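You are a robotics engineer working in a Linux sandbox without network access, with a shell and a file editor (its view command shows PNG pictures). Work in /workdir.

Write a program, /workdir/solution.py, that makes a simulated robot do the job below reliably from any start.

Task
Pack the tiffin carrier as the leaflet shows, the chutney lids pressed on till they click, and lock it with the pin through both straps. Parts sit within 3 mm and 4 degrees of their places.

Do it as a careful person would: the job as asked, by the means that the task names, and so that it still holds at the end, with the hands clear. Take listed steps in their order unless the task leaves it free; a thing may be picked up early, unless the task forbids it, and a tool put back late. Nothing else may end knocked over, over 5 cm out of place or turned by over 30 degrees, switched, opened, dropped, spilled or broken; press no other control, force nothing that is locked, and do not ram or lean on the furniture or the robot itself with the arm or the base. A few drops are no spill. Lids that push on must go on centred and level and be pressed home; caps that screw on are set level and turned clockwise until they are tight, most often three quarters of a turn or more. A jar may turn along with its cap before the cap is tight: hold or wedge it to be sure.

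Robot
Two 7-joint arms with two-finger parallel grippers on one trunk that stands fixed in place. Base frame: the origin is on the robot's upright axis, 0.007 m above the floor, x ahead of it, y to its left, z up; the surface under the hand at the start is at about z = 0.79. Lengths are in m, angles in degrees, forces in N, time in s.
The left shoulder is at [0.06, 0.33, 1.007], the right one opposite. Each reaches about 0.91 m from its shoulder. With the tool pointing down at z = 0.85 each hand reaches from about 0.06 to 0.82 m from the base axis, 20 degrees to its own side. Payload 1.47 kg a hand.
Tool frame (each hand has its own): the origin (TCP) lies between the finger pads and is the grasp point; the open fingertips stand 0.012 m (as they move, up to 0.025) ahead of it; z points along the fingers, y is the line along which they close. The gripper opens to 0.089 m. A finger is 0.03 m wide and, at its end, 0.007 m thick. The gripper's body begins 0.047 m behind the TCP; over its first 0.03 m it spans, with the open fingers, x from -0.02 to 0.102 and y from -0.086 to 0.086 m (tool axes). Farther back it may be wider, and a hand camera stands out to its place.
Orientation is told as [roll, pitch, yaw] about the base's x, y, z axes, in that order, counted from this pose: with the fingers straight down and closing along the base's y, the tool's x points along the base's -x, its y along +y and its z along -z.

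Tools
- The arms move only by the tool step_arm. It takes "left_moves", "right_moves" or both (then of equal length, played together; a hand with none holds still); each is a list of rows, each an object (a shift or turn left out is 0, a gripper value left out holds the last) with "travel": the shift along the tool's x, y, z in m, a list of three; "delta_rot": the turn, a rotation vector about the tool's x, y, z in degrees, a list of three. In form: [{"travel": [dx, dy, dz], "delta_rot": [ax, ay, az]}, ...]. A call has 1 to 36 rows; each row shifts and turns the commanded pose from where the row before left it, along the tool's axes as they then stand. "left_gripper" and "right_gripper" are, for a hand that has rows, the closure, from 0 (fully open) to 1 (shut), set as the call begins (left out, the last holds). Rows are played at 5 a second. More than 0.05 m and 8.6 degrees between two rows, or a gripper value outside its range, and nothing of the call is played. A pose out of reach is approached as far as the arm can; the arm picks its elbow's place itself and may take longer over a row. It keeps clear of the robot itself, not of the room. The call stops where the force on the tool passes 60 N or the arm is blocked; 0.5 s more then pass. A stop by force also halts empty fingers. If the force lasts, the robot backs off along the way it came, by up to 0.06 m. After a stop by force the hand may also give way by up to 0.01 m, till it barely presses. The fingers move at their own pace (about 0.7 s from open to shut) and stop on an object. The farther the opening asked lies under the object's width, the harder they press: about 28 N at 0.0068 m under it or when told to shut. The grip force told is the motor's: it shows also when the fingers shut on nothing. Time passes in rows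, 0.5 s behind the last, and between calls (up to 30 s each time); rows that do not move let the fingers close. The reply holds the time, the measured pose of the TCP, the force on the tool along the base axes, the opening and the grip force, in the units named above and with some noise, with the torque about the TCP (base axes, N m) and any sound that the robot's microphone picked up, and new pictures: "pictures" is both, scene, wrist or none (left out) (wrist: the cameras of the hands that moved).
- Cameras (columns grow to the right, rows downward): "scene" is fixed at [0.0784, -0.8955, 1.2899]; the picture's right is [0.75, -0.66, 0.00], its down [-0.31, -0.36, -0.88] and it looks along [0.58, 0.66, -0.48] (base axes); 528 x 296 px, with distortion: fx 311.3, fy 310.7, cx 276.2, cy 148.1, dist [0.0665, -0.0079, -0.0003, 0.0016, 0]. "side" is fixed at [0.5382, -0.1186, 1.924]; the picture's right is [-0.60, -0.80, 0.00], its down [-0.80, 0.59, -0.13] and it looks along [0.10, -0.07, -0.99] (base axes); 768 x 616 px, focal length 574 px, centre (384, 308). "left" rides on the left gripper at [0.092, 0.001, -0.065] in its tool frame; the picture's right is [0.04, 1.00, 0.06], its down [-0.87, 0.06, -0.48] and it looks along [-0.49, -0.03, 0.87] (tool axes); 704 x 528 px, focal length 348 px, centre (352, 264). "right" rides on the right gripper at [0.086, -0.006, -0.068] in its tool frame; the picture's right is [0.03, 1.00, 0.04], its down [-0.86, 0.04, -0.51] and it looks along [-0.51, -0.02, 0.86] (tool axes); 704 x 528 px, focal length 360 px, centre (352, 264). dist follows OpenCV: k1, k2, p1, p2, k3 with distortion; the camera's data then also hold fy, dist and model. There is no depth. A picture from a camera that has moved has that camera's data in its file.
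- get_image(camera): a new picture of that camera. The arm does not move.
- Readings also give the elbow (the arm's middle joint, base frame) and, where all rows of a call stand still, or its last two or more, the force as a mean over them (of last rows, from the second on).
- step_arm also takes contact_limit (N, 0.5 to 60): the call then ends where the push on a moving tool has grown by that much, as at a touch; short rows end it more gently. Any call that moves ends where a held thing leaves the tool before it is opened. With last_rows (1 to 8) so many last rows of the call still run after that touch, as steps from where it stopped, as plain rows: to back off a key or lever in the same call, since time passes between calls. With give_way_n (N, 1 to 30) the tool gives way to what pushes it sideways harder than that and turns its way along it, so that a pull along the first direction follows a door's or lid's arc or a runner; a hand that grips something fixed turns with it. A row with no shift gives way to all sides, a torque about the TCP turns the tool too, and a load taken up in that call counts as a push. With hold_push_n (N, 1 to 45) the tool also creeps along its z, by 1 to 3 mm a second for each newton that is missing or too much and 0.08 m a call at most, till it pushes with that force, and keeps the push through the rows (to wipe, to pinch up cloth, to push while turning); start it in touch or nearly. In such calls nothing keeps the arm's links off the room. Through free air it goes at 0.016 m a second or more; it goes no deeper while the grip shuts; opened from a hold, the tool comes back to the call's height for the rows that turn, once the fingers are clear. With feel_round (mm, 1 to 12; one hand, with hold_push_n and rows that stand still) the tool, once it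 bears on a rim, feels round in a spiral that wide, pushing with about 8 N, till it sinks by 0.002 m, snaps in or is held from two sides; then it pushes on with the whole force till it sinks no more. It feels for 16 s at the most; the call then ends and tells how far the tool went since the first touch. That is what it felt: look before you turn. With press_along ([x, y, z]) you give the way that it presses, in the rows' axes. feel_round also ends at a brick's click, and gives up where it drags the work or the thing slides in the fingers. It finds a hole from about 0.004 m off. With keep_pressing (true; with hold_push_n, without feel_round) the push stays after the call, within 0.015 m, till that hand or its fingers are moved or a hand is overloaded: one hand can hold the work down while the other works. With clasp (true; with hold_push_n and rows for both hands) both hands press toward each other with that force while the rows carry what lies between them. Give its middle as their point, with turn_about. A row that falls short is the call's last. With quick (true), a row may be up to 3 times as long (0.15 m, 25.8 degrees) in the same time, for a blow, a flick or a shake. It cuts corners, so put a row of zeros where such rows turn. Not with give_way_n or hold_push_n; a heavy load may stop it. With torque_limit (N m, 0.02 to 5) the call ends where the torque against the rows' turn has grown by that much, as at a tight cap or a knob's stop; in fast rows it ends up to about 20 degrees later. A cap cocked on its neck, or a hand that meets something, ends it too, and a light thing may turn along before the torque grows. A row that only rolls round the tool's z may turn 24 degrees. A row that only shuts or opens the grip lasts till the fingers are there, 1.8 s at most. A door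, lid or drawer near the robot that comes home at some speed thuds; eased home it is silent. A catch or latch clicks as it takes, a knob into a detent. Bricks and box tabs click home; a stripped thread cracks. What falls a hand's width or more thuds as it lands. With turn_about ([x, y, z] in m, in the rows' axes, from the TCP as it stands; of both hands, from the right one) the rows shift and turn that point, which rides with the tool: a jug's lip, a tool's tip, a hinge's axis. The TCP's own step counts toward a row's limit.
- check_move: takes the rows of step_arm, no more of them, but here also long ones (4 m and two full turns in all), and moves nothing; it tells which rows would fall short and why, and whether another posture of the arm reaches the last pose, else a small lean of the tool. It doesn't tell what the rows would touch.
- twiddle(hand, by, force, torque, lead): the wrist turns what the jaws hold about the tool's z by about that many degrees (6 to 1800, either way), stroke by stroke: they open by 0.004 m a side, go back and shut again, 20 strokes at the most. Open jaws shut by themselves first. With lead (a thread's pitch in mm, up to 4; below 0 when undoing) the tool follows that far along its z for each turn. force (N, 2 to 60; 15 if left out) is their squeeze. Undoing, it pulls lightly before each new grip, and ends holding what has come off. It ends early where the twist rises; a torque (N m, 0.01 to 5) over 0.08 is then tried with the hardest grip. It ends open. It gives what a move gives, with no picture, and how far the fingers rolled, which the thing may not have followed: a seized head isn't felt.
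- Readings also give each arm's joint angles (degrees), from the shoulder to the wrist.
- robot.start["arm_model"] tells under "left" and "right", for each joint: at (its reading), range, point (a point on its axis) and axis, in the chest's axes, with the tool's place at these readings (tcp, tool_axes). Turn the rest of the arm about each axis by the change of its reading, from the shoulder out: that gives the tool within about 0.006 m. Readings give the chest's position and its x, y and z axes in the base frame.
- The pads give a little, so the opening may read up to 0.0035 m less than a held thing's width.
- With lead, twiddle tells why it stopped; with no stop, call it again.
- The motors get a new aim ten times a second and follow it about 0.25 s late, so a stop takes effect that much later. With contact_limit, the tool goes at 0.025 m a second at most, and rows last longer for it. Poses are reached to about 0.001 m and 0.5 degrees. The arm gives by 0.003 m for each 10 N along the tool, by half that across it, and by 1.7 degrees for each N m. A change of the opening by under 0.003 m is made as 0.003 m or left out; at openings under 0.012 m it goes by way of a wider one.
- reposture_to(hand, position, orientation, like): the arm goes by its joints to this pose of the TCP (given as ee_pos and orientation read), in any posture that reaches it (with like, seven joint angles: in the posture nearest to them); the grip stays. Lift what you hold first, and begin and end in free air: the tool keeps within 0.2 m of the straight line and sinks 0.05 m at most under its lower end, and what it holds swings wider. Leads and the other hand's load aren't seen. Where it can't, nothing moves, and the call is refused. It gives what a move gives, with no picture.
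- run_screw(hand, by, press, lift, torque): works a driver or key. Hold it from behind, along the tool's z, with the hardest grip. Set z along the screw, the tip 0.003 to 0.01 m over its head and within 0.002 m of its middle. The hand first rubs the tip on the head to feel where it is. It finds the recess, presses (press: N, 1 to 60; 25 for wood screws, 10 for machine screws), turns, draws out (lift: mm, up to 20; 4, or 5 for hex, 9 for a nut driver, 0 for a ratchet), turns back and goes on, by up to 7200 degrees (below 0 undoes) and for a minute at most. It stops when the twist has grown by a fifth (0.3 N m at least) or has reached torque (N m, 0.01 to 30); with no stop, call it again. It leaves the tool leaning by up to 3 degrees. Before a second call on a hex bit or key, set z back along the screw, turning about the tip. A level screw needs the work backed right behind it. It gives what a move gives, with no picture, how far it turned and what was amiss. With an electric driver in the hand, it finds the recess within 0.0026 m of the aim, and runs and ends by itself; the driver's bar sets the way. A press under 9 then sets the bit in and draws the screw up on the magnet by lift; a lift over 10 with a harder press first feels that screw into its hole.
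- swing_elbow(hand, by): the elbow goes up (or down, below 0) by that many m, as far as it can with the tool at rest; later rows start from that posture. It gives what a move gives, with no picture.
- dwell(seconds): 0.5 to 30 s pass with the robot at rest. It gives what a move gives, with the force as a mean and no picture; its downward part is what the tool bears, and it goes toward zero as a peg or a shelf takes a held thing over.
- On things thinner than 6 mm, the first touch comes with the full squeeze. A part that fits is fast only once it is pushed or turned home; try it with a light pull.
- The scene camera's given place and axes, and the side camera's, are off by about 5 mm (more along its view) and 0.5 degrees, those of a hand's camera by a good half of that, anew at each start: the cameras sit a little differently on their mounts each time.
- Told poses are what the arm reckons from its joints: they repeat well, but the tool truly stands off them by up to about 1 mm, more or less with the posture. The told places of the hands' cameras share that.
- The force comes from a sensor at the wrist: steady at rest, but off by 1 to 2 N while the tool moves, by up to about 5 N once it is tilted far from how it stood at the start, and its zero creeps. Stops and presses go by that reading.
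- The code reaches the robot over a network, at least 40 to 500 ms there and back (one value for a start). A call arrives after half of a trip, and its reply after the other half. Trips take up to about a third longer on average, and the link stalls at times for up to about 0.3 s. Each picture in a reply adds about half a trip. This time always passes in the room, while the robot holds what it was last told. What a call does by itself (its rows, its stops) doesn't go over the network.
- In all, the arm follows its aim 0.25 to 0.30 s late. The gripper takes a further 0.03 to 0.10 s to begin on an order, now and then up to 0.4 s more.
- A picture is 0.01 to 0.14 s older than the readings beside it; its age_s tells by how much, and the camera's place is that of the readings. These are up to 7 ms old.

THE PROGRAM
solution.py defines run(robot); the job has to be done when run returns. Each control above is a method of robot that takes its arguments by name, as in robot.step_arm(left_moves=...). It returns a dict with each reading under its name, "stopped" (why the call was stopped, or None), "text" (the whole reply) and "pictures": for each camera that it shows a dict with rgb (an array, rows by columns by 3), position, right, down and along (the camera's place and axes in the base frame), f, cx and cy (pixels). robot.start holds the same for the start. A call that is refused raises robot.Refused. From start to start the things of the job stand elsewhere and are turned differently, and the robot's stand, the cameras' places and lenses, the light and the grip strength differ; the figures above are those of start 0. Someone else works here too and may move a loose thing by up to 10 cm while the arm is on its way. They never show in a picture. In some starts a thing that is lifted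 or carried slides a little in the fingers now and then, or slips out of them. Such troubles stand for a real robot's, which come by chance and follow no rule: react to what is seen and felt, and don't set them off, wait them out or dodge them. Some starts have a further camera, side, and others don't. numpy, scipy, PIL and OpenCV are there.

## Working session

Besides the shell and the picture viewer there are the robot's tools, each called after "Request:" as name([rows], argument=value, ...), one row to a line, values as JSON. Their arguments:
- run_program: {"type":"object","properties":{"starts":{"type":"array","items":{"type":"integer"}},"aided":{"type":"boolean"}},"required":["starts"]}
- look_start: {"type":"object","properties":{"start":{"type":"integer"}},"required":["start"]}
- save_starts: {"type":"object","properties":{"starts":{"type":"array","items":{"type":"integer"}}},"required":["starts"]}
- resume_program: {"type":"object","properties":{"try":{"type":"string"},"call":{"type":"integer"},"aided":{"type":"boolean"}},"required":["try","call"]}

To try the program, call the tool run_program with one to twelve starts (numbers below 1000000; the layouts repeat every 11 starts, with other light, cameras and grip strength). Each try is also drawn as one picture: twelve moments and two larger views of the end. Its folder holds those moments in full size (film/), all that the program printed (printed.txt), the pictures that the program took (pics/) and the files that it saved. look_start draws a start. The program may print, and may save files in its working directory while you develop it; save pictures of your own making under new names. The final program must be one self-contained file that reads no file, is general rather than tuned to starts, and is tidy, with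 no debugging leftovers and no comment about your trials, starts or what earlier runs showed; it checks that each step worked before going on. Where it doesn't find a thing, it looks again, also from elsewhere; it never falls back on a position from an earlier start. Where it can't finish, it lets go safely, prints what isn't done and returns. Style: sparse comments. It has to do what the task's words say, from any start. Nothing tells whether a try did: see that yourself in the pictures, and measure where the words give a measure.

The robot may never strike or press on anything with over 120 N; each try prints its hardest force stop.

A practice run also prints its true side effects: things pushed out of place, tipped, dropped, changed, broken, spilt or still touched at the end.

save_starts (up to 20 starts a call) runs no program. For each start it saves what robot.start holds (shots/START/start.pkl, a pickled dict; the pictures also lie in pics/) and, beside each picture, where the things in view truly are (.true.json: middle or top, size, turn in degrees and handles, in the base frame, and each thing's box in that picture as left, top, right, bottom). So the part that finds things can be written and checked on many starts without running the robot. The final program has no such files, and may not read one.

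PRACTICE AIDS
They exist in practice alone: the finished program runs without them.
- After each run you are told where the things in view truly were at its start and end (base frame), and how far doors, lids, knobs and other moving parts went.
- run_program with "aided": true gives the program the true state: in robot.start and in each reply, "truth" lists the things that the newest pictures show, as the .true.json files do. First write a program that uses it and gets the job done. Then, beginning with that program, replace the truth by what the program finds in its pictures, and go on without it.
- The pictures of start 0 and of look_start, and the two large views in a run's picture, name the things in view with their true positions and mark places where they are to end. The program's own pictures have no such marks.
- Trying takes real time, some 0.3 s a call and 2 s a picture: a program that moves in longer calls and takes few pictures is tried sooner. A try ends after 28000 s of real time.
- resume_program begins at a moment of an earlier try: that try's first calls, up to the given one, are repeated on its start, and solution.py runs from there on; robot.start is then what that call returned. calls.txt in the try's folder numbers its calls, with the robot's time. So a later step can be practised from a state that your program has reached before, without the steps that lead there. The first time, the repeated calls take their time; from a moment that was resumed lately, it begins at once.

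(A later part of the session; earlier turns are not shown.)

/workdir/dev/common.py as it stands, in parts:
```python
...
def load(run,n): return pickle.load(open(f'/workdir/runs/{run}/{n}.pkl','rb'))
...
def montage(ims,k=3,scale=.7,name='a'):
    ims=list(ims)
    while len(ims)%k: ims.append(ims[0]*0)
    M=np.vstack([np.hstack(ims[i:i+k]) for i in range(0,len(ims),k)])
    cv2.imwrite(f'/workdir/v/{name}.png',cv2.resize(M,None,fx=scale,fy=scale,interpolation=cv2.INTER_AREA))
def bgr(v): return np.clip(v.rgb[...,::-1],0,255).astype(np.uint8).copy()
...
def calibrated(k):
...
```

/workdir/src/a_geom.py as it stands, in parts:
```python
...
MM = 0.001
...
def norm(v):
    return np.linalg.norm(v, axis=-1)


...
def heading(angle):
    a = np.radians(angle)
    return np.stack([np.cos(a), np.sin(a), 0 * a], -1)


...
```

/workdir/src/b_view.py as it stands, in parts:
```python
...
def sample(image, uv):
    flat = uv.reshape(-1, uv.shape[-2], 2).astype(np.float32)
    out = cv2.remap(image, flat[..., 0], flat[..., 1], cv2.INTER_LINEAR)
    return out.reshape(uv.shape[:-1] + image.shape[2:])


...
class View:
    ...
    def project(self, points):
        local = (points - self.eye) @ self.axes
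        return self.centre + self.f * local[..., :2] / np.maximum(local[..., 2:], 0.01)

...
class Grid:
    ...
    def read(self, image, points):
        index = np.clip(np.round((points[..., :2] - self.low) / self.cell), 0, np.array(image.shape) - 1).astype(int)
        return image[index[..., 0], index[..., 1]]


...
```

```bash
cd /workdir && cat src/g_job.py dev/dbg.py dev/dbg2.py dev/e6.py
```

```text
# Where the leaflet puts things, in mm at scale 1: x runs to the right-hand strap, y away from the reader.
TIN_FEET, TIN_FLOOR, LID_FOOT, CAP_FOOT = (4.4, 44.0), 4.0, 84.5, 17.0
IDLI_PLACES = [heading(a) * 28 for a in (90, 210, 330)]
POT_PLACES = {'red': Y * 26.5, 'green': -Y * 26.5}
PIN_GAP = 3.7
PARTS = {('frame', 'solid'): 1, ('tin', 'solid'): 2, ('lid', 'solid'): 1, ('dish', 'solid'): 1, ('pot', 'red'): 1,
         ('pot', 'green'): 1, ('cap', 'solid'): 2, ('pin', 'solid'): 1, ('idli', 'solid'): 3}
SURVEY = ((0.44, 0.52, 1.22, 0, 46), (0.66, 0.38, 1.2, 0, 24), (0.62, 0.06, 1.2, -15, 27), (0.45, 0.16, 1.22, -10, 46))


class Hands:
    """Looking, picking up and putting down."""

    def __init__(self, robot):
        readings = dict(robot.start)
        self.arms = [Arm(robot, readings, name) for name in ('left', 'right')]
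        self.scene = Scene()
        self.planner = Planner(self.scene)

    def other(self, arm):
        return self.arms[arm is self.arms[0]]

    @staticmethod
    def rest_pose(arm):
        return np.array([0.40, 0.46 * arm.side, 1.22]), hand_axes(15 * arm.side, 20)

    def travel(self, arm, p, R, width=None):
        if self.scene.things:
            poses = self.planner.route(arm, p, R, width or arm.width)
        else:
            poses = arm.line((arm.p, arm.R), (p, R))
        stopped = arm.play(poses, width, rest=1)
        if stopped or norm(arm.p - p) > 0.012:
            raise Snag('the %s arm did not get there: %s' % (arm.name, stopped or 'out of reach'))

    def withdraw(self, arm):
        if norm(arm.p - self.rest_pose(arm)[0]) > 0.02:
            self.travel(arm, *self.rest_pose(arm))

    def get_ready(self):
        for arm in self.arms:
            arm.play([(arm.p * FLAT + UP * max(1.14, arm.p[2]), arm.R)])
        for arm in sorted(self.arms, key=lambda a: -a.side * a.p[1]):
            arm.unwind(*self.rest_pose(arm))

    def sweep(self, offset=0.0):
        """Pictures of the whole table from both hands."""
        views = []
        for arm in self.arms:
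            self.withdraw(self.other(arm))
            for x, y, z, facing, lean in SURVEY:
                R = hand_axes(facing * arm.side, lean)
                self.travel(arm, arm.within_reach(np.array([x - offset, (y + offset) * arm.side, z]), R), R, 0.014)
                views.append(arm.look())
            arm.lens.learn_table(views[-len(SURVEY):])
        return views

    def learn_cameras(self, views):
        """Finds how the cameras truly sit, by looking at the rims from all sides."""
        rings = carrier_rings(views)
        self.scene.gauge(rings)
        self.scene.take_stock(views, PARTS, [])
        closer = []
        for arm in self.arms[::-1]:
            self.withdraw(self.other(arm))
            ring = min(rings, key=lambda r: norm(r.p - arm.shoulder))
            rim = ring.world(heading(np.arange(0, 360, 15)) * 59)
            for facing, lean in ((-130, -5), (-45, 30), (50, 0), (135, 25)):
                axes = [hand_axes(bearing(ring.p - arm.shoulder) + facing, lean - less) for less in (0, 15, 30)]
                self.travel(arm, *self.planner.viewpoint(arm, rim, axes, axes[0] @ unit(UP - 0.4 * X), 0.27))
                closer.append(arm.look())
        calibrate(views + closer, rings)
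        self.scene.gauge(rings)

    def view_of(self, arm, points, direction=-UP, distance=0.22, **options):
        """Moves the arm's camera to where it sees the points, and looks."""
        toward = bearing(points.mean(0) - arm.shoulder)
        axes = [arm.R] + [hand_axes(toward + a, lean) for a in range(-150, 151, 30) for lean in (-20, 0, 15, 30, 45)]
        self.travel(arm, *self.planner.viewpoint(arm, points, axes, direction, distance, **options))
        return arm.look()

    def refit(self, thing, view):
        """Corrects the place of a thing that should be about where it was last seen."""
        twin = copy.copy(thing)
        twin.seek([view], 14)
        if twin.fit([view], 3, twist=(0, 0, 10 * (thing.kind in BOXES))) < 0.5:
            return False
        thing.p, thing.R = twin.p, twin.R
        return True

    def pick(self, thing, plan):
        arm, grasp, (_, axes), _ = plan
        axes = thing.R.T @ axes
        opening = grasp.width + SPARE[thing.kind][thing.packed] * MM
        self.withdraw(self.other(arm))

        def pose(rise=0.0):
            return thing.p + thing.R @ axes @ grasp.p + UP * rise, thing.R @ axes @ grasp.R

        p, R = pose(0.11 if thing.kind in ('tin', 'lid') else 0.08)
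        self.travel(arm, arm.within_reach(p, R), R, opening)
        if not self.refit(thing, arm.look()):
            raise Snag('the %s is not where it was' % thing.kind)
        self.travel(arm, *pose(min(thing.hull[:, 2].max(), 0.035) + 0.01))
        if arm.go(*pose(), contact_limit=4) and arm.p[2] > pose()[0][2] + 2.5 * MM:
            raise Snag('the fingers met something at the %s' % thing.kind)
        arm.go(*pose())
        if thing.kind == 'idli':
            arm.grip(grasp.width - 3 * MM)
            held = arm.squeeze > 0.6
        else:
            arm.grip(grasp.width - 6 * MM if thing.kind == 'pot' else 0)
            held = -min(4 * MM, 0.6 * grasp.width) < arm.width - grasp.width < 3 * MM
        if not held:
            raise Snag('the fingers missed the %s' % thing.kind)
        thing.R = thing.R @ axes
        arm.take(thing)
        self.travel(arm, arm.p + UP * 0.012, arm.R)
        return arm

    def check_load(self, arm):
        """Looks at how the load sits in the fingers; returns the view, with the load masked."""
        view, load = arm.look(), arm.load
        twin = copy.copy(load)
        if load.kind in ('cap', 'idli'):
            twin.cue = 'any'
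        large = load.kind in ('tin', 'lid', 'frame', 'pin')
        share = twin.fit([view], 5 if large else 3, (6, 6, 3), (4, 4, 3 * (load.kind in BOXES)))
        if share < 0.35:
            raise Snag('the %s is not in the hand' % load.kind)
        load.p, load.R = twin.p, twin.R
        arm.take(load)
        view.hide(load)
        return view

    @staticmethod
    def holding_at(arm, p, R, rise=0.0):
        """The tool pose that puts the load at this pose."""
        axes = R @ arm.hold[1].T
        return p - axes @ arm.hold[0] + UP * rise, axes

    def lower(self, arm, p, R):
        """Lets the load down to a pose till it bears; returns how far above it stopped."""
        limit = 4 if arm.load.kind in ('tin', 'lid', 'frame') else 2.5
        p, R = self.holding_at(arm, p, R)
        near = p + UP * (0.014 if arm.load.kind == 'cap' else 0.009)
        if not arm.go(near, R, contact_limit=4):
            arm.go(near, R)
            arm.go(p - UP * (0.5 if arm.load.kind == 'idli' else 5) * MM, R, step=1.5 * MM, contact_limit=limit)
        return arm.p[2] - p[2]

    def let_go(self, arm):
        load, arm.load = arm.load, None
        arm.grip(grasps_of(load)[0].width + SPARE[load.kind][1] * MM)
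        arm.go(arm.within_reach(arm.p + UP * 0.045, arm.R), step=0.015)

    def move(self, thing, goals):
        """Takes a thing to one of these poses on the table."""
        plan = self.planner.choose(self.arms, thing, goals, 0.03)
        if plan is None:
            return False
        arm, goal = self.pick(thing, plan), plan[3]
        self.travel(arm, *self.holding_at(arm, *goal, 0.03))
        self.check_load(arm)
        if self.lower(arm, *goal) > 8 * MM:
            raise Snag('something is under the %s' % thing.kind)
        self.let_go(arm)
        thing.p, thing.R = goal
        return True

    def set_aside(self, thing, avoid):
        spots = self.planner.free_spots(self.arms, thing, avoid)
        if not self.move(thing, [(p * FLAT + UP * thing.p[2], turn(UP * yaw) @ thing.R) for p in spots for yaw in range(0, 360, 20)]):
            raise Snag('the %s cannot be got at' % thing.kind)


class Packer(Hands):
    """The leaflet's steps."""

    def __init__(self, robot):
        super().__init__(robot)
        self.frame = None

    def packed(self, *kinds):
        return sorted((t for t in self.scene.things if t.packed and (t.kind in kinds or not kinds)), key=lambda t: t.p[2])

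    def loose(self, kind, cue=None):
        found = [t for t in self.scene.all(kind) if not t.packed and cue in (None, t.cue)]
        if not found:
            raise Snag('no %s is to be seen' % kind)
        return found

    def prepare(self):
        self.get_ready()
        views = self.sweep()
        self.learn_cameras(views)
        self.scene.take_stock(views, PARTS, [])

    def bring_frame(self):
        frame = self.loose('frame')[0]
        site, yaw, in_the_way = self.planner.work_site(self.arms, frame)
        for thing in in_the_way:
            self.set_aside(thing, site)
        if not self.move(frame, [(site, turn(UP * yaw))]):
            raise Snag('the frame cannot be got at')
        self.frame, frame.packed = frame, True

    def top(self):
        return self.packed('frame', 'tin', 'lid')[-1]

    def carrier_points(self):
        top = self.top()
        radius, height = PROFILE[top.kind][0]
        straps = [[x * STRAP_OUT, y * STRAP_HALF, z] for x in (-1, 1) for y in (-1, 1) for z in (HOLE_HEIGHT, STRAP_TOP)]
        return np.r_[top.world(heading(np.arange(0, 360, 20)) * radius + UP * height), self.frame.world(straps)]

    def locate_carrier(self, view):
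        top = self.top()
        before = top.p
        if not self.refit(top, view):
            raise Snag('the carrier is not where it was')
        for thing in self.packed():
            if thing is not top:
                thing.p = thing.p + top.p - before
        if self.frame.fit([view], 3, (4, 4, 0), (0, 0, 6)) < 0.4:
            raise Snag('the carrier has turned')

    def fetch(self, things, place, rise):
        """Brings one of the things to hover `rise` above its place, which is told anew as the carrier is seen."""
        for thing in things:
            plan = self.planner.choose(self.arms, thing, alike(thing.kind, *place()), rise)
            if plan:
                break
        else:
            self.set_aside(things[0], self.frame.p)
            raise Snag('the %s had to be moved first' % things[0].kind)
        axes = place()[1].T @ plan[3][1]
        arm = self.pick(thing, plan)
        thing.packed = False

        def goal():
            p, R = place()
            return p, R @ axes

        R = self.holding_at(arm, *goal())[1]
        self.travel(arm, *self.planner.viewpoint(arm, self.carrier_points(), [R], -UP, 0.2 * self.scene.scale))
        self.locate_carrier(self.check_load(arm))
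        self.travel(arm, *self.holding_at(arm, *goal(), rise))
        self.check_load(arm)
        self.travel(arm, *self.holding_at(arm, *goal(), rise))
        return arm, goal

    def place_at(self, point, yaw=0):
        return lambda: (self.frame.world(point), self.frame.R @ turn(UP * yaw))

    def leave(self, arm, pose):
        """Lets go of a packed part and looks at it; returns how far it is from its place."""
        thing = arm.load
        self.let_go(arm)
        (thing.p, thing.R), thing.packed = pose, True
        if thing.kind in ('tin', 'lid'):
            self.frame.filled = self.frame.local(thing.p)[2] + PROFILE[thing.kind][0][1]
        if thing.kind in ('cap', 'idli'):
            thing.cue = 'any'
        place = self.frame.local(pose[0])
        view = self.view_of(arm, self.carrier_points(), distance=0.19 * self.scene.scale)
        self.locate_carrier(view)
        thing.fit([view], 4, (8, 8, 0))
        return self.frame.local(thing.p) - place

    def pack(self, kind, cue, point, rise, yaw=0):
        mm = self.scene.scale * MM
        arm, goal = self.fetch(sorted(self.loose(kind, cue), key=lambda t: norm(t.p - self.frame.p)), self.place_at(point, yaw), rise * mm)
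        self.lower(arm, *goal())
        self.leave(arm, goal())

    def cap_pot(self, cue):
        mm = self.scene.scale * MM
        pot = next(t for t in self.packed('pot') if t.cue == cue)
        arm, goal = self.fetch(self.loose('cap'), lambda: (pot.p + UP * CAP_FOOT * mm, self.frame.R), 0.075)
        pot.fit([arm.view], 3, (8, 8, 0))
        self.travel(arm, *self.holding_at(arm, *goal(), 0.04))
        arm.heard = ''
        self.lower(arm, *goal())
        p = self.holding_at(arm, *goal())[0]
        for _ in range(20):
            if arm.heard or arm.force[2] > 45:
                break
            arm.go(p * FLAT + UP * (arm.p[2] - 2.5 * MM))
        while arm.force[2] > 2:
            arm.go(p * FLAT + UP * (arm.p[2] + min(5, arm.force[2] / 1.5) * MM))
        self.leave(arm, goal())


import pickle as _pk, time as _time
_log = open('log.txt', 'w'); _n = [0, 0]
np.set_printoptions(precision=4, suppress=True, linewidth=200)
def LOG(*a): print(*a, file=_log, flush=True)
_look, _play, _note = Arm.look, Arm.play, Arm.note
def _dlook(self):
    r = self.robot.get_image(camera=self.name); _n[1] += 1
    d = dict(r['pictures'][self.name]); self.view = v = View(d, self.lens, self.p, self.R, self.width)
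    v.truth = r.get('truth'); v.name = 'v%03d' % _n[0]; _n[0] += 1
    d.update(truth=v.truth, hand=self.name, p=self.p, R=self.R, w=self.width, err=self.lens.error.copy(), lens=dict(vars(self.lens)))
    d['rgb'] = cv2.imencode('.png', d['rgb'])[1]
    _pk.dump(d, open(v.name + '.pkl', 'wb')); LOG('  [%d] look' % _n[1], v.name, self.name)
    return v
def _dnote(self, reply):
    _n[1] += 1; _note(self, reply)
def _dplay(self, poses, width=None, rest=0, **o):
    h0 = self.heard; r = _play(self, poses, width, rest, **o)
    e = 'err %s %.1f' % (((self.p - poses[-1][0]) * 1e3).round(1), norm(turn_of(self.R @ poses[-1][1].T))) if poses else ''
    LOG('  [%d] t%.0f %s n%d' % (_n[1], self.readings['t'], self.name[0], len(poses)), self.p, e, 'F', self.force, 'w %.1f/%.1f' % (self.width * 1e3, self.squeeze), 'q7 %.0f' % self.readings[self.name + '_joint angles'][6], o.get('contact_limit', ''), (r or '')[:60], self.heard[len(h0):])
    return r
Arm.look, Arm.play, Arm.note = _dlook, _dplay, _dnote


_N = dict(tin='tiffin tin', lid='tiffin lid', frame='tiffin frame', cap='chutney pot lid', idli='idli', pin='locking pin', red='tomato chutney pot', green='mint chutney pot', dish='steel idli dish')
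_H = dict(tin=22.25, lid=23, frame=55.25, cap=5.35, idli=9.85, pot=12, dish=9.6)
def _vs(t, v):
    if not getattr(v, 'truth', None) or t.kind == 'ring': return ''
    c = t.world([-72.5, 0, 0] if t.kind == 'pin' else [0, 0, _H[t.kind]])
    T = [u for u in v.truth if u['name'] == _N.get(t.kind) or (t.kind == 'pot' and u['name'].endswith('pot'))]
    if not T: return 'no truth'
    u = min(T, key=lambda u: norm(np.array(u['centre']) - c))
    return 'TRUTH d %s tilt %.1f/%s' % (((c - u['centre']) * 1e3).round(1), norm(swing(UP, t.R[:, 2])), u['tilt'])
_fit = Thing.fit
def _dfit(self, views, *a, **k):
    p, R = self.p, self.R; r = _fit(self, views, *a, **k)
    if len(views) < 3: LOG('    fit', self.kind, self.cue, '%.2f' % r, 'moved', ((self.p - p) * 1e3).round(1), turn_of(self.R @ R.T).round(1), _vs(self, views[-1]))
    _pk.dump(([v.name for v in views], dict(vars(self)), p, R, a, k), _fits); _fits.flush()
    return r
Thing.fit = _dfit; _fits = open('fits.pkl', 'wb')
def _show(x):
    if isinstance(x, Thing): return x.kind
    if isinstance(x, Arm): return x.name
    if isinstance(x, Grasp): return 'tilt%.0f' % norm(facing_and_tilt(x.R)[1])
    if isinstance(x, (tuple, list)): return '(' + ' '.join(map(_show, x[:3])) + ')'
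    if isinstance(x, np.ndarray): return str(x.round(4)) if x.ndim == 1 else ''
    if isinstance(x, float): return '%.4f' % x
    return str(x) if isinstance(x, (str, int, Exception)) else ''
def _trace(cls, name):
    f = getattr(cls, name)
    def g(self, *a, **k):
        LOG('>', name, '[%d]' % _n[1], *map(_show, a))
        try: r = f(self, *a, **k)
        except Snag as e:
            LOG('< SNAG', name, e); raise
        if _show(r): LOG('<', name, _show(r))
        return r
    setattr(cls, name, g)
for _c in (Hands, Packer):
    for _k, _f in list(vars(_c).items()):
        if callable(_f) and not isinstance(_f, staticmethod) and _k not in ('__init__', 'other', 'travel', 'withdraw', 'packed', 'loose', 'top', 'carrier_points', 'place_at', 'refit', 'view_of', 'check_load', 'locate_carrier', 'steps', 'middle', 'off_place'): _trace(_c, _k)
def SAVE(job):
    _pk.dump((dict(vars(job.scene), things=[vars(t) for t in job.scene.things], grid=None), [vars(a.lens) for a in job.arms]), open('state%d.pkl' % _n[1], 'wb')); LOG('STATE', _n[1])

def run(robot):
    job = Packer(robot); t0 = _time.time()
    job.prepare(); LOG(job.scene.z, job.scene.scale, [a.lens.error for a in job.arms]); SAVE(job)
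    job.bring_frame(); SAVE(job)
    job.pack('tin', None, UP * 4.4, 116)
    for p in IDLI_PLACES: job.pack('idli', None, p + UP * 8.4, 55)
    job.pack('tin', None, UP * 44, 77); SAVE(job)
    for c, p in POT_PLACES.items(): job.pack('pot', c, p + UP * 48, 55)
    SAVE(job)
    for c in POT_PLACES: job.cap_pot(c)
    SAVE(job)
    job.pack('lid', None, UP * 84.5, 36, 90); SAVE(job)
```

```bash
cd /workdir && cat src/e_scene.py dev/common.py dev/m.py dev/f.py dev/t_plan.py dev/t_scene.py; ls runs; ls runs/009_start4; cat runs/009_start4/log.txt | tail -60
```

```text
def carrier_rings(views):
    """The rims of the tins, lid and frame, known by having one size and lying on two levels."""
    rings = [Thing('ring', centre, radius / (59 * MM)) for centre, radius, _ in
             rings_in(views, np.arange(42, 104, 2.0) * MM, 0.78)]
    rings = max(([b for b in rings if abs(b.scale / a.scale - 1) < 0.05 and abs(b.p[2] - a.p[2]) < 0.075]
                 for a in rings), key=len, default=[])
    if len(rings) < 2:
        raise Snag('the tins are not to be seen')
    calibrate(views, rings)
    return rings


class Scene:
    """The table, the parts on it and whatever else stands in the way."""

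    def __init__(self):
        self.z, self.scale, self.things = None, None, []
        self.grid = Grid(0.01)

    def gauge(self, rings):
        """Takes the table's height and the parts' size from the rims."""
        def explained(rim):
            drops = [(rim.p[2] - r.p[2]) / (rim.scale * MM) for r in rings]
            high = [(r, PROFILE['tin'][0][1]) for r, d in zip(rings, drops) if abs(d) < 6]
            low = [(r, 6.1) for r, d in zip(rings, drops) if abs(d - 38.2) < 7]
            return [m for m in high + low if abs(m[0].scale / rim.scale - 1) < 0.025] if low else []

        rims = max(map(explained, rings), key=len)
        if not rims:
            raise Snag('the tins are not to be seen')
        self.scale = np.mean([r.scale for r, _ in rims]) * 59 / 59.38
        self.z = np.mean([r.p[2] - h * self.scale * MM for r, h in rims])

    def all(self, kind):
        return [t for t in self.things if t.kind == kind]

    def spot(self, views, kind, cue='solid', height=0.0):
        """Things of a round kind that stand `height` above the table, best first."""
        radius, top = max(PROFILE[kind])
        mm = self.scale * MM
        found = []
        for centre, _, _ in disc_peaks(views, cue, [radius * mm], self.z + (height + top) * mm, Grid(2 * MM), 0.3)[:8]:
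            thing = Thing(kind, centre - UP * top * mm, self.scale, cue=cue)
            if kind in ('lid', 'frame') and thing.spin(views, np.arange(-180, 0, 2.0)) < 0.45:
                continue
            share = thing.fit(views, 4, twist=(0, 0, 10 * (kind in BOXES)))
            if share > 0.5:
                found.append((share + thing.contrast(views)[0], thing))
        return [thing for _, thing in sorted(found, key=lambda f: -f[0])]

    def spot_pin(self, views):
        grid, z = Grid(2 * MM), self.z + 6 * self.scale * MM
        dark, seen = 0.0, 0.0
        for view in views:
            uv = view.project(grid.points(z))
            dark, seen = dark + sample(view.lens.dark(view.rgb) * view.clear, uv), seen + sample(view.clear, uv)
        dark /= np.maximum(seen, 1)
        blob = cv2.GaussianBlur(dark, (0, 0), 3 * self.scale) - cv2.GaussianBlur(dark, (0, 0), 9 * self.scale)
        blob *= self.grid.read(self.inland, grid.xy) > 0.01
        found = []
        for i, j in sorted(np.argwhere((blob > 0.15) & (blob == cv2.dilate(blob, np.ones((15, 15))))),
                           key=lambda at: -blob[tuple(at)])[:4]:
            pin = Thing('pin', np.r_[grid.xy[i, j], z], self.scale)
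            near = sorted(views, key=lambda v: norm(v.eye - pin.p) - sample(v.clear, v.project(pin.p[None]))[0])[:3]
            pin.spin(near, np.arange(0, 360, 1.5))
            pin.seek(near, 5)
            pin.R = pin.R @ turn(-Y)
            pin.fit(near, 4, twist=(0, 0, 10))
            found.append((min(pin.contrast(near, which=slice(k, k + 1))[0] for k in (0, 1)), pin))
        return [pin for match, pin in sorted(found, key=lambda f: -f[0]) if match > 0.25]

    def map_table(self, views):
        """How far each cell lies from the table's edge."""
        bare, seen = 0.0, 0.0
        for view in views:
            uv = view.project(self.grid.points(self.z))
            lit = view.rgb[..., 2] > 0.4 * view.lens.light
            bare += sample((1 - view.lens.solid(view.rgb)) * lit * view.clear, uv)
            seen += sample(view.clear, uv)
        labels, _ = ndimage.label(ndimage.binary_opening(bare > 0.7 * np.maximum(seen, 1), iterations=2))
        cells = np.argwhere(labels == 1 + np.argmax(np.bincount(labels.ravel(), minlength=2)[1:]))
        top = np.zeros(labels.shape, np.uint8)
        cv2.fillConvexPoly(top, cv2.convexHull(cells[:, ::-1].astype(np.int32)), 1)
        self.inland = ndimage.distance_transform_edt(top) * self.grid.cell

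    def map_obstacles(self, views):
        """The distance, from any point, to things on the table that are not parts of the job."""
        cells = np.array([self.grid.points(self.z + h) for h in np.arange(0, 0.275, self.grid.cell)])
        odd, plain, places = [], [], [view.project(cells) for view in views]
        for view in views:
            pixels = np.moveaxis(np.mgrid[:view.rgb.shape[0], :view.rgb.shape[1]][::-1], 0, -1)
            judged = view.clear * (self.grid.read(self.inland, view.lift(view.eye + view.ray(pixels), self.z)) > 0.021)
            mask = ((view.lens.solid(view.rgb) > 0.6) | (warmth(view.rgb) < 1.6 * view.lens.table - 0.3)) * judged
            for thing in self.things:
                view.paint(mask, thing.outline_points(), 0, 7)
            odd.append(cv2.dilate(cv2.medianBlur(mask, 3), np.ones((9, 9))))
            plain.append(judged * (1 - odd[-1]))
        strange, bare = (sum(map(sample, masks, places)) for masks in (odd, plain))
        possible = strange + 0.5 > 3.5 * bare
        standing = np.minimum.accumulate(possible) & (strange[0] > 0.9)
        # Polished walls mirror the table, so of some things only the top is seen.
        for mask, uv in zip(odd, places):
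            for u, v in np.unique(uv[standing] // 4, axis=0).astype(int) * 4:
                cv2.circle(mask, (u, v), 14, 0, -1)
        taken = standing | (possible & (sum(map(sample, odd, places)) > 1.9))
        for k in range(1, len(taken)):
            taken[k] |= taken[k - 1] & (bare[k] < 0.5)
        taken = np.pad(np.maximum.accumulate(taken[::-1])[::-1], ((0, 12), (0, 0), (0, 0)))
        taken[0, -1, -1] = True
        self.room = (ndimage.distance_transform_edt(~taken) - 1.0) * self.grid.cell

    def clearance(self, points, ignore=()):
        """From points to the nearest thing, the table left out."""
        index = np.concatenate([points[..., 2:] - self.z, points[..., :2] - self.grid.low], -1) / self.grid.cell
        gap = ndimage.map_coordinates(self.room, np.moveaxis(index, -1, 0), order=1, mode='nearest')
        for thing in self.things:
            if thing not in ignore:
                near = norm(points - thing.p) < norm(thing.hull).max() + 0.05
                gap[near] = np.minimum(gap[near], thing.distance(points[near]))
        return gap

    def take_stock(self, views, wanted, known):
        """Finds the loose parts anew, so many of each kind and cue; `known` things are kept as they are."""
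        self.things = list(known)
        self.map_table(views)
        for (kind, cue), count in wanted.items():
            if count:
                found = self.spot_pin(views) if kind == 'pin' else self.spot(views, kind, cue)
                rims = [(t.p, max(PROFILE[t.kind])[0] * t.scale * MM) for t in self.things if t.kind != 'pin']
                found = [t for t in found if all(norm((t.p - p) * FLAT) > r for p, r in rims)]
                if kind == 'idli':
                    found = self.spot(views, kind, 'on leaf', LEAF) + found
                self.things += [t for t in found if self.grid.read(self.inland, t.p) > 0][:count]
        self.map_obstacles(views)
import glob,pickle,sys,time
for _f in sorted(glob.glob('/workdir/src/[a-y]_*.py')): exec(compile(open(_f).read(),_f,'exec'))
np.set_printoptions(precision=4,suppress=True,linewidth=200)
def load(run,n): return pickle.load(open(f'/workdir/runs/{run}/{n}.pkl','rb'))
def views_of(run,pat,lenses):
    out=[]
    for f in sorted(glob.glob(f'/workdir/runs/{run}/{pat}.pkl')):
        d=pickle.load(open(f,'rb')); v=View(d,lenses[d['hand']],d['p'],d['R'],d['w']); v.name=f.split('/')[-1][:-4]; v.truth=d['truth']; v.hand=d['hand']; out.append(v)
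    return out
def setup(run):
    lenses={'left':Lens(),'right':Lens()}
    S=views_of(run,'s_*',lenses)
    for l in lenses.values(): l.learn_table([v for v in S if v.lens is l])
    return lenses,S
def montage(ims,k=3,scale=.7,name='a'):
    ims=list(ims)
    while len(ims)%k: ims.append(ims[0]*0)
    M=np.vstack([np.hstack(ims[i:i+k]) for i in range(0,len(ims),k)])
    cv2.imwrite(f'/workdir/v/{name}.png',cv2.resize(M,None,fx=scale,fy=scale,interpolation=cv2.INTER_AREA))
def bgr(v): return np.clip(v.rgb[...,::-1],0,255).astype(np.uint8).copy()
NAME={'tin':'tiffin tin','lid':'tiffin lid','frame':'tiffin frame','cap':'chutney pot lid','idli':'idli','pin':'locking pin'}
def calibrated(k):
    run=f'007_start{k}'; lenses,S=setup(run); T=load(run,'truth'); C=views_of(run,'c_*',lenses)
    fr=T['tiffin frame'][0]; z0=fr['foot_top_z'][0]; s=fr['size'][0]/.128
    tr=[(n,t) for n in ('tin','lid','frame') for t in T[NAME[n]]]
    rings=[Thing('ring',np.r_[t['centre'][:2],z0+s*MM*PROFILE[n][0][1]],s) for n,t in tr]
    calibrate(S+C,rings)
    s=np.mean([r.scale*59/PROFILE[n][0][0] for r,(n,t) in zip(rings,tr)])
    z0=np.mean([r.p[2]-s*MM*PROFILE[n][0][1] for r,(n,t) in zip(rings,tr)])
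    return lenses,S,C,views_of(run,'h_*',lenses),T,z0,s
def draw(im,v,th,col=(0,255,255),zoom=1,org=(0,0)):
    for (P,_,_),cue in th.outlines(v):
        for u in v.project(th.world(P)): cv2.circle(im,tuple((((u-org+.5)*zoom-.5)*16).astype(int)),12,col,-1,cv2.LINE_AA,4)
    return im
def zoomed(v,ths,half=None,size=480):
    uv=np.concatenate([v.project(th.world(P)) for th in ths for (P,_,_),_ in th.outlines(v)]); uv=np.clip(uv,0,[703,527])
    c=((uv.min(0)+uv.max(0))/2).round(); half=half or int((uv.max(0)-uv.min(0)).max()*.55+8)
    im=cv2.resize(cv2.getRectSubPix(bgr(v),(2*half,2*half),(c[0]-.5,c[1]-.5)),(size,size),interpolation=cv2.INTER_CUBIC)
    for th in ths: draw(im,v,th,(255,0,255),size/2/half,c-half)
    return im
def vload(run,n,lenses=None):
    d=load(run,n if isinstance(n,str) else 'v%03d'%n); d['rgb']=cv2.imdecode(d['rgb'],1)
    if lenses: lens=lenses[d['hand']]
    else: lens=Lens(); vars(lens).update(d['lens']); lens.error=d['err']
    v=View(d,lens,d['p'],d['R'],d['w']); v.truth=d['truth']; v.hand=d['hand']; v.name=str(n); return v
def survey_views(k):
    lenses={'left':Lens(),'right':Lens()}
    S=[vload(f'008_start{k}',i,lenses) for i in range(8)]
    for l in lenses.values(): l.learn_table([v for v in S if v.lens is l])
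    return lenses,S,load(f'007_start{k%11}','truth')
exec(open('/workdir/dev/common.py').read())
run=sys.argv[1]; ims=[]
for n in sys.argv[2:]:
    im=cv2.imdecode(load(run,'v%03d'%int(n))['rgb'],1)[...,::-1].copy(); cv2.putText(im,n,(5,25),0,.9,(0,255,255),2); ims.append(im)
n=len(ims); montage(ims,*((1,1) if n==1 else (2,1) if n==2 else (2,.85) if n<=4 else (3,.66) if n<=6 else (4,.5)))
# usage: f.py run view[:kind] ...   overlays of the logged fits (magenta result, yellow prior)
exec(open('/workdir/dev/common.py').read())
def fits_of(run):
    F=[]
    with open(f'/workdir/runs/{run}/fits.pkl','rb') as f:
        try:
            while 1:
                names,d,p,R,a,k=pickle.load(f); t=Thing(d['kind'],d['p'],d['scale']); vars(t).update(d); F.append((names,t,p,R,a,k))
        except EOFError: pass
    return F
if __name__=='__main__':
  ims=[]; run=None
  for arg in sys.argv[1:]:
    if 'start' in arg: run=arg; F=fits_of(run); continue
    n,*kind=arg.split(':'); v=vload(run,int(n)); fs=[f for f in F if len(f[0])<3 and 'v%03d'%int(n) in f[0] and (not kind or f[1].kind in kind)]
    if kind: im=zoomed(v,[f[1] for f in fs],size=528); im=np.hstack([im,im[:,:176]*0])
    else:
        im=bgr(v)
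        for _,t,p,R,_,_ in fs:
            o=copy.copy(t); o.p,o.R=p,R; draw(im,v,o); draw(im,v,t,(255,0,255))
    cv2.putText(im,n,(5,25),0,.9,(0,255,255),2); ims.append(im)
  n=len(ims)
  if all(':' in a or 'start' in a for a in sys.argv[1:]): montage([i[:,:528] for i in ims],min(n,4) if n!=6 else 3,.66 if n>2 else 1)
  else: montage(ims,*((1,1) if n==1 else (2,1) if n==2 else (2,.85) if n<=4 else (3,.66) if n<=6 else (4,.5)))
exec(open('/workdir/dev/common.py').read())
def scene_of(k):
    d=pickle.load(open(f'/workdir/dev/scene{k}.pkl','rb')); sc=Scene(); th=d.pop('things'); d.pop('grid'); vars(sc).update(d)
    for t in th:
        T=Thing(t['kind'],t['p'],t['scale'],cue=t['cue']); T.R=t['R']; sc.things.append(T)
    return sc
arms=[Arm(None,{'chest position':[0,0,1.007]},n) for n in ('left','right')]
for k in map(int,sys.argv[1:]):
    sc=scene_of(k); P=Planner(sc); fr=sc.all('frame')[0]; mm=sc.scale*MM
    W,yaw,bl=P.work_site(arms,fr); out=[]; t0=time.time()
    def do(ts,goals,rise):
        for t in sorted(ts,key=lambda t:min(norm(t.p-a.shoulder) for a in arms)):
            if t.packed: continue
            pl=P.choose(arms,t,goals,rise)
            if pl: break
        if not pl: out.append(t.kind+' NONE'); t.p,t.R=goals[0]; return t
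        a,g,st,go=pl; f=lambda q,sp:'%.0f/%.0f'%(P.gap(q[0]+q[1]@g.p,q[1]@g.R,g.width+sp*MM,[t])*1e3,a.slack(q[0]+q[1]@g.p,q[1]@g.R)*1e3)
        out.append('%s %s%.0f %s %s'%(t.kind,a.name[0],norm(facing_and_tilt(g.R)[1]),f(st,SPARE[t.kind][0]),f(go,SPARE[t.kind][1]))); t.p,t.R=go; return t
    for b in bl:
        sp=P.free_spots(arms,b,W); do([b],[(p,turn(UP*y)) for p in sp for y in range(0,360,20)],.03); out.append(str(b.p[:2]))
    do([fr],[(W,turn(UP*yaw))],.03)
    def pack(kind,loc,rise): do(sc.all(kind),alike(kind,fr.world(loc),fr.R@turn(UP*90*(kind=='lid'))),rise*mm).packed=True
    pack('tin',[0,0,4.4],116)
    for a in (90,210,330): pack('idli',heading(a)*28+UP*8.4,55)
    pack('tin',[0,0,44],77)
    for y in (26.5,-26.5): pack('pot',[0,y,48],55)
    for y in (26.5,-26.5): pack('cap',[0,y,65],38)
    pack('lid',[0,0,84.5],36); pack('pin',[80.5,0,98],0)
    print(k,'t%.0f'%(time.time()-t0),W[:2],yaw,' | '.join(out))
exec(open('/workdir/dev/common.py').read())
NAME.update(red='tomato chutney pot',green='mint chutney pot',dish='steel idli dish')
def scene_map(sc):
    H=(sc.room<-.005).sum(0); im=cv2.applyColorMap(np.clip(H*8,0,255).astype(np.uint8),cv2.COLORMAP_JET); im[H==0]=np.where(sc.inland[H==0,None]>0,200,120)
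    im=cv2.resize(im,None,fx=2.5,fy=2.5,interpolation=cv2.INTER_NEAREST)
    for t in sc.things:
        P=((t.hull@t.R.T+t.p)[:,:2]-sc.grid.low+.005)*250; cv2.polylines(im,[cv2.convexHull(P[:,::-1].astype(np.int32))],True,(0,0,0))
    return im[::-1,::-1].copy()
if __name__=='__main__':
  ims=[]
  for k in map(int,sys.argv[1:]):
    lenses,S,T=survey_views(k); t0=time.time()
    fr=T['tiffin frame'][0]; z0=fr['foot_top_z'][0]; s=fr['size'][0]/.128
    rings=carrier_rings(S); sc=Scene(); sc.gauge(rings); t1=time.time(); sc.take_stock(S,{('frame','solid'):1,('tin','solid'):2,('lid','solid'):1,('dish','solid'):1,('pot','red'):1,('pot','green'):1,('cap','solid'):2,('pin','solid'):1,('idli','solid'):3},[])
    line=''
    for t in sc.things:
        n=NAME[t.cue if t.kind=='pot' else t.kind]; p=t.world([-72.5,0,0]) if t.kind=='pin' else t.p
        d=min((norm(np.array(u['centre'][:2])-p[:2]) for u in T.get(n,[])),default=0)
        line+=' %s %.0f'%(t.kind,d*1e3)+('/%.0f'%wrap(t.yaw-T[n][0]['yaw']-90*(t.kind=='lid'),180 if t.kind=='lid' else 360) if t.kind in BOXES else '')
    print(k,'t %.0f+%.0f'%(t1-t0,time.time()-t1),len(rings),'dz %.1f ds %.3f'%((sc.z-z0)*1e3,sc.scale-s),len(sc.things),line)
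    ims.append(scene_map(sc)); pickle.dump((vars(sc)|{'things':[vars(t) for t in sc.things],'grid':None}),open(f'/workdir/dev/scene{k%11}.pkl','wb'))
  montage(ims,3,1)
002_start7
003_start9
004_start9
005_start10
006_start10
007_start0
007_start1
007_start10
007_start2
007_start3
007_start4
007_start5
007_start6
007_start7
007_start8
007_start9
008_start11
008_start12
008_start13
008_start14
008_start15
008_start16
008_start17
008_start18
008_start19
008_start20
008_start21
009_start4
calls.txt
film
film.png
fits.pkl
log.txt
pics
printed.txt
solution.py
state40.pkl
v000.pkl
v001.pkl
v002.pkl
v003.pkl
v004.pkl
v005.pkl
v006.pkl
v007.pkl
v008.pkl
v009.pkl
v010.pkl
v011.pkl
v012.pkl
v013.pkl
v014.pkl
v015.pkl
v016.pkl
v017.pkl
  [1] t1 l n1 [0.3884 0.0429 1.1403] err [-0.7  0.3  0.3] 0.1 F [ 0.1 -0.1  0.1] w 88.7/0.0 q7 -139   
  [2] t2 r n1 [ 0.4635 -0.3754  1.1401] err [ 0.4 -0.2  0.1] 0.1 F [ 0.  -0.3  0. ] w 88.7/0.0 q7 -157   
> sweep [4]
  [5] t12 l n6 [0.4401 0.5199 1.2202] err [ 0.1 -0.1  0.2] 0.2 F [-0.6  0.3  1.5] w 13.6/0.0 q7 -35   
  [6] look v000 left
  [7] t14 l n7 [0.6604 0.3795 1.1998] err [ 0.4 -0.5 -0.2] 0.2 F [-0.1  0.3  0.9] w 13.6/0.0 q7 -6   
  [8] look v001 left
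  [9] t17 l n9 [0.6193 0.0596 1.2007] err [-0.7 -0.4  0.7] 0.3 F [-0.3  0.1  0.8] w 13.6/0.0 q7 16   
  [10] look v002 left
  [11] t19 l n5 [0.4488 0.1601 1.2197] err [-1.2  0.1 -0.3] 0.5 F [-0.5  0.2  1.5] w 13.6/0.1 q7 17   
  [12] look v003 left
  [13] t22 l n8 [0.4014 0.4598 1.2216] err [ 1.4 -0.2  1.6] 0.3 F [-0.4  0.1  0.9] w 13.6/0.1 q7 3   
  [14] t24 r n6 [ 0.4395 -0.52    1.2199] err [-0.5  0.  -0.1] 0.4 F [ 0.  -0.4 -0.2] w 13.9/0.0 q7 -35   
  [15] look v004 right
  [16] t27 r n7 [ 0.6598 -0.3789  1.2001] err [-0.2  1.1  0.1] 0.1 F [ 0.2 -0.2  0.2] w 13.9/0.1 q7 -6   
  [17] look v005 right
  [18] t30 r n9 [ 0.6198 -0.0604  1.1985] err [-0.2 -0.4 -1.5] 0.3 F [ 0.  -0.3 -0.2] w 13.9/0.1 q7 16   
  [19] look v006 right
  [20] t32 r n5 [ 0.4495 -0.1603  1.2198] err [-0.5 -0.3 -0.2] 0.4 F [ 0.  -0.3 -0.5] w 13.9/0.1 q7 17   
  [21] look v007 right
< sweep (  )
> learn_cameras [21] (  )
  [22] t53 r n33 [ 0.5688 -0.2575  0.9421] err [-0.2  0.   0.2] 0.2 F [ 0.43 -0.21 -0.24] w 13.9/0.0 q7 125   
  [23] look v008 right
  [24] t58 r n19 [ 0.5023 -0.1792  0.9196] err [-0.3  0.6  0.3] 0.1 F [ 0.07 -0.32  0.07] w 13.9/0.0 q7 91   
  [25] look v009 right
  [26] t63 r n21 [ 0.5692 -0.2312  0.942 ] err [ 0.9 -0.6 -0.7] 0.2 F [ 0.13 -0.23  0.14] w 13.9/0.2 q7 -47   
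  [27] look v010 right
  [28] t68 r n19 [ 0.6312 -0.2854  0.9271] err [0.  0.6 0.5] 0.5 F [ 0.31 -0.09 -0.12] w 13.9/0.0 q7 -139   
  [29] look v011 right
  [31] t77 r n38 [ 0.4014 -0.4608  1.2194] err [ 1.4 -0.8 -0.6] 0.4 F [ 0.1  -0.34  0.16] w 13.9/0.1 q7 -18   
  [33] t86 l n36 [ 0.5841 -0.0182  0.9384] err [1.9 0.9 0. ] 0.4 F [ 0.08 -0.14  0.39] w 13.6/0.1 q7 -126   
  [34] look v012 left
  [35] t90 l n18 [0.5794 0.0836 0.9303] err [0.2 0.4 0.2] 0.3 F [ 0.13 -0.25  0.44] w 13.6/0.0 q7 -68   
  [36] look v013 left
  [37] t95 l n19 [ 0.5839 -0.0061  0.9385] err [ 0.4  0.2 -0.1] 0.3 F [-0.01 -0.07  0.19] w 13.6/0.1 q7 43   
  [38] look v014 left
  [39] t100 l n17 [ 0.5925 -0.0474  0.9339] err [-0.1  0.1 -0.2] 0.2 F [ 0.06 -0.04  0.13] w 13.6/0.1 q7 130   
  [40] look v015 left
0.7086129753509589 1.09124732767351 [array([-0.0014, -0.0038, -0.0067, -0.0027, -0.0042,  0.0019]), array([ 0.0034, -0.0002, -0.0007, -0.0055,  0.0045,  0.0026])]
STATE 40
> bring_frame [40]
> set_aside [40] tin [0.6    0.     0.7086]
> move [40] tin (([0.66   0.38   0.7086] ) ([0.66   0.38   0.7086] ) ([0.66   0.38   0.7086] ))
> pick [40] tin (left tilt0 ([ 0.5927 -0.0118  0.7086] ))
  [41] t111 l n20 [ 0.5927 -0.0737  0.8698] err [-0.  0. -0.] 0.2 F [ 0.16 -0.08  0.11] w 23.5/0.1 q7 31   
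  [42] look v016 left
    fit tin solid 0.80 moved [-0.9 -0.4  0. ] [0. 0. 0.] TRUTH d [ 0.8 -1.7 -0.1] tilt 0.0/0
  [43] t113 l n6 [ 0.5926 -0.0751  0.8049] err [-0.2 -0.5  0.1] 0.3 F [ 0.01 -0.26 -0.02] w 23.5/0.2 q7 30   
  [44] t115 l n2 [ 0.5936 -0.0741  0.7595] err [ 0.8  0.5 -0.3] 0.5 F [ 0.2 -0.1  0.2] w 23.5/0.1 q7 29 4  
  [45] t116 l n1 [ 0.5929 -0.0746  0.7606] err [0.1 0.  0.8] 0.6 F [0.1 0.1 0.2] w 23.5/0.0 q7 28   
  [46] t118 l n0 [ 0.5927 -0.0746  0.7605]  F [0.26 0.15 0.2 ] w 4.8/26.0 q7 28   
  [47] t119 l n3 [ 0.5929 -0.075   0.7724] err [ 0.2 -0.4 -0.1] 0.1 F [ 0.03  0.06 -0.93] w 4.8/27.1 q7 28   
< pick left
  [48] t124 l n21 [0.6192 0.3322 0.7921] err [-0.9 -0.4  1.6] 0.5 F [ 0.21 -0.07 -1.36] w 4.4/26.3 q7 -48   
  [49] look v017 left
    fit tin solid 0.00 moved [0. 0. 0.] [0. 0. 0.] TRUTH d [0.9 0.9 4.8] tilt 0.4/0
< SNAG move the tin is not in the hand
< SNAG set_aside the tin is not in the hand
< SNAG bring_frame the tin is not in the hand
```

View /workdir/start0/pics/000_side.png

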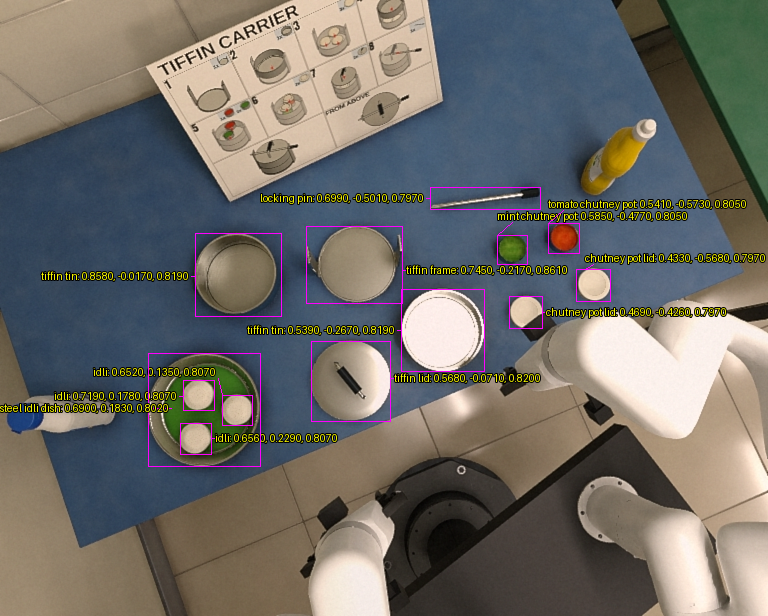

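```bash
cd /workdir && python dev/f.py 009_start4 16 17 && python - <<'E'
exec(open('/workdir/dev/common.py').read())
for n in (16,17):
    d=load('009_start4','v%03d'%n)
    for t in d['truth']:
        if t['name']=='tiffin tin': print(n,t)
E
```

```text
16 {'name': 'tiffin tin', 'centre': [0.592, -0.011, 0.733], 'size': [0.129, 0.129, 0.049], 'yaw': 169.0, 'tilt': 0, 'foot_top_z': [0.709, 0.757]}
16 {'name': 'tiffin tin', 'centre': [0.575, -0.238, 0.733], 'size': [0.129, 0.129, 0.049], 'yaw': -175.0, 'tilt': 0, 'foot_top_z': [0.709, 0.757]}
17 {'name': 'tiffin tin', 'centre': [0.658, 0.379, 0.76], 'size': [0.129, 0.129, 0.049], 'yaw': 131.0, 'tilt': 0, 'foot_top_z': [0.735, 0.785]}
17 {'name': 'tiffin tin', 'centre': [0.575, -0.238, 0.733], 'size': [0.129, 0.129, 0.049], 'yaw': -175.0, 'tilt': 0, 'foot_top_z': [0.709, 0.757]}
```

View /workdir/v/a.png

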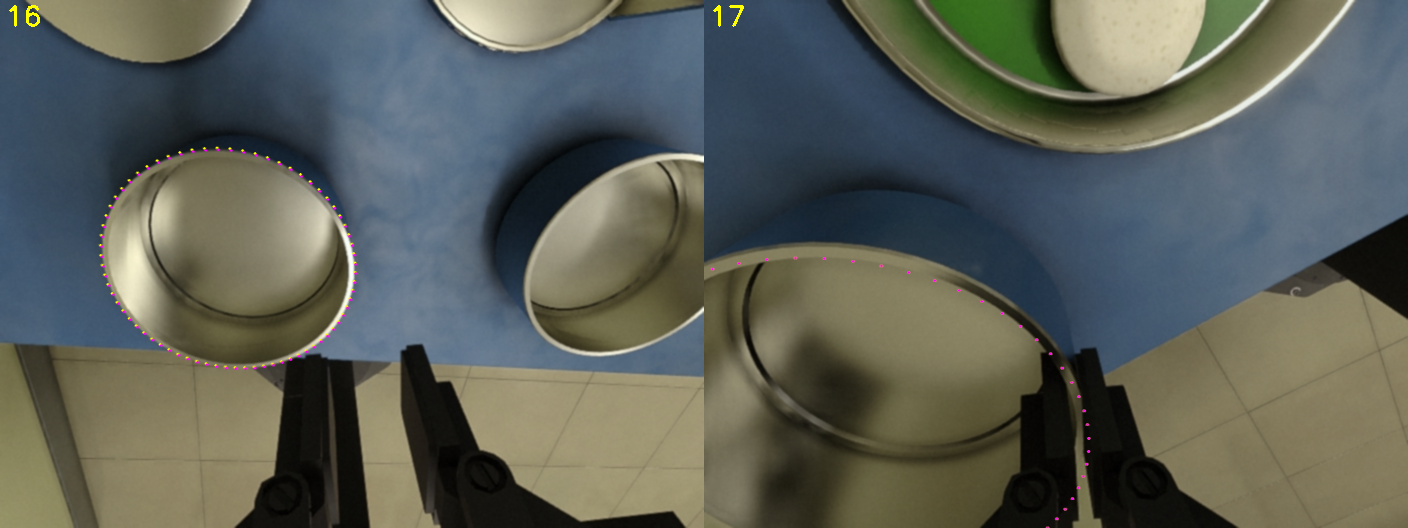

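```bash
cd /workdir && python - <<'E'
exec(open('/workdir/dev/common.py').read())
ims=[]
for k in range(11):
    T=load(f'007_start{k}','truth'); p=T['locking pin'][0]; f=T['tiffin frame'][0]
    print(k,'s %.2f'%(f['size'][0]/.128),'z',f['foot_top_z'][0],'pin',p['centre'],p['yaw'],p['size'],p['tilt'],'frame',f['centre'][:2],f['yaw'])
for k in (10,9):
    lenses,S,C,H,T,z0,s=calibrated(k)
    p=T['locking pin'][0]; c=np.array(p['centre']); d=heading(p['yaw'])
    for q in (c-d*75*s*MM, c+d*72*s*MM):
        vs=sorted([v for v in S+C+H if sample(v.clear,v.project(q[None]))[0]>.9],key=lambda v:norm(v.eye-q))[:2]
        for v in vs:
            u=v.project(q); h=int(v.f*.028/norm(v.eye-q))
            ims.append(cv2.resize(cv2.getRectSubPix(bgr(v),(2*h,2*h),tuple(u)),(350,350),interpolation=cv2.INTER_CUBIC))
montage(ims,4,1)
E
```

```text
0 s 1.30 z 0.79 pin [0.699, -0.501, 0.797] -118.0 [0.221, 0.017, 0.017] 1 frame [0.745, -0.217] -119.0
1 s 0.99 z 0.708 pin [0.673, -0.476, 0.713] -105.0 [0.17, 0.013, 0.013] 1 frame [0.718, -0.253] -99.0
2 s 1.02 z 0.697 pin [0.811, -0.101, 0.702] -96.0 [0.173, 0.013, 0.013] 1 frame [0.733, 0.103] -94.0
3 s 1.20 z 0.78 pin [0.708, -0.471, 0.787] -145.0 [0.205, 0.016, 0.016] 1 frame [0.71, -0.216] -95.0
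4 s 1.09 z 0.709 pin [0.725, -0.43, 0.714] -58.0 [0.187, 0.014, 0.014] 1 frame [0.753, -0.176] -128.0
5 s 1.01 z 0.706 pin [0.789, -0.339, 0.711] -124.0 [0.172, 0.013, 0.013] 1 frame [0.741, -0.159] -117.0
6 s 0.99 z 0.698 pin [0.746, -0.346, 0.703] -117.0 [0.17, 0.013, 0.013] 1 frame [0.755, -0.191] -112.0
7 s 1.06 z 0.757 pin [0.728, -0.267, 0.762] -62.0 [0.181, 0.014, 0.014] 1 frame [0.767, -0.07] -79.0
8 s 1.23 z 0.796 pin [0.775, -0.273, 0.802] -126.0 [0.21, 0.016, 0.016] 1 frame [0.778, -0.014] -102.0
9 s 1.09 z 0.714 pin [0.713, -0.412, 0.719] -101.0 [0.187, 0.014, 0.014] 1 frame [0.751, -0.21] -88.0
10 s 1.13 z 0.691 pin [0.727, -0.406, 0.697] -73.0 [0.193, 0.015, 0.015] 1 frame [0.734, -0.198] -102.0
```

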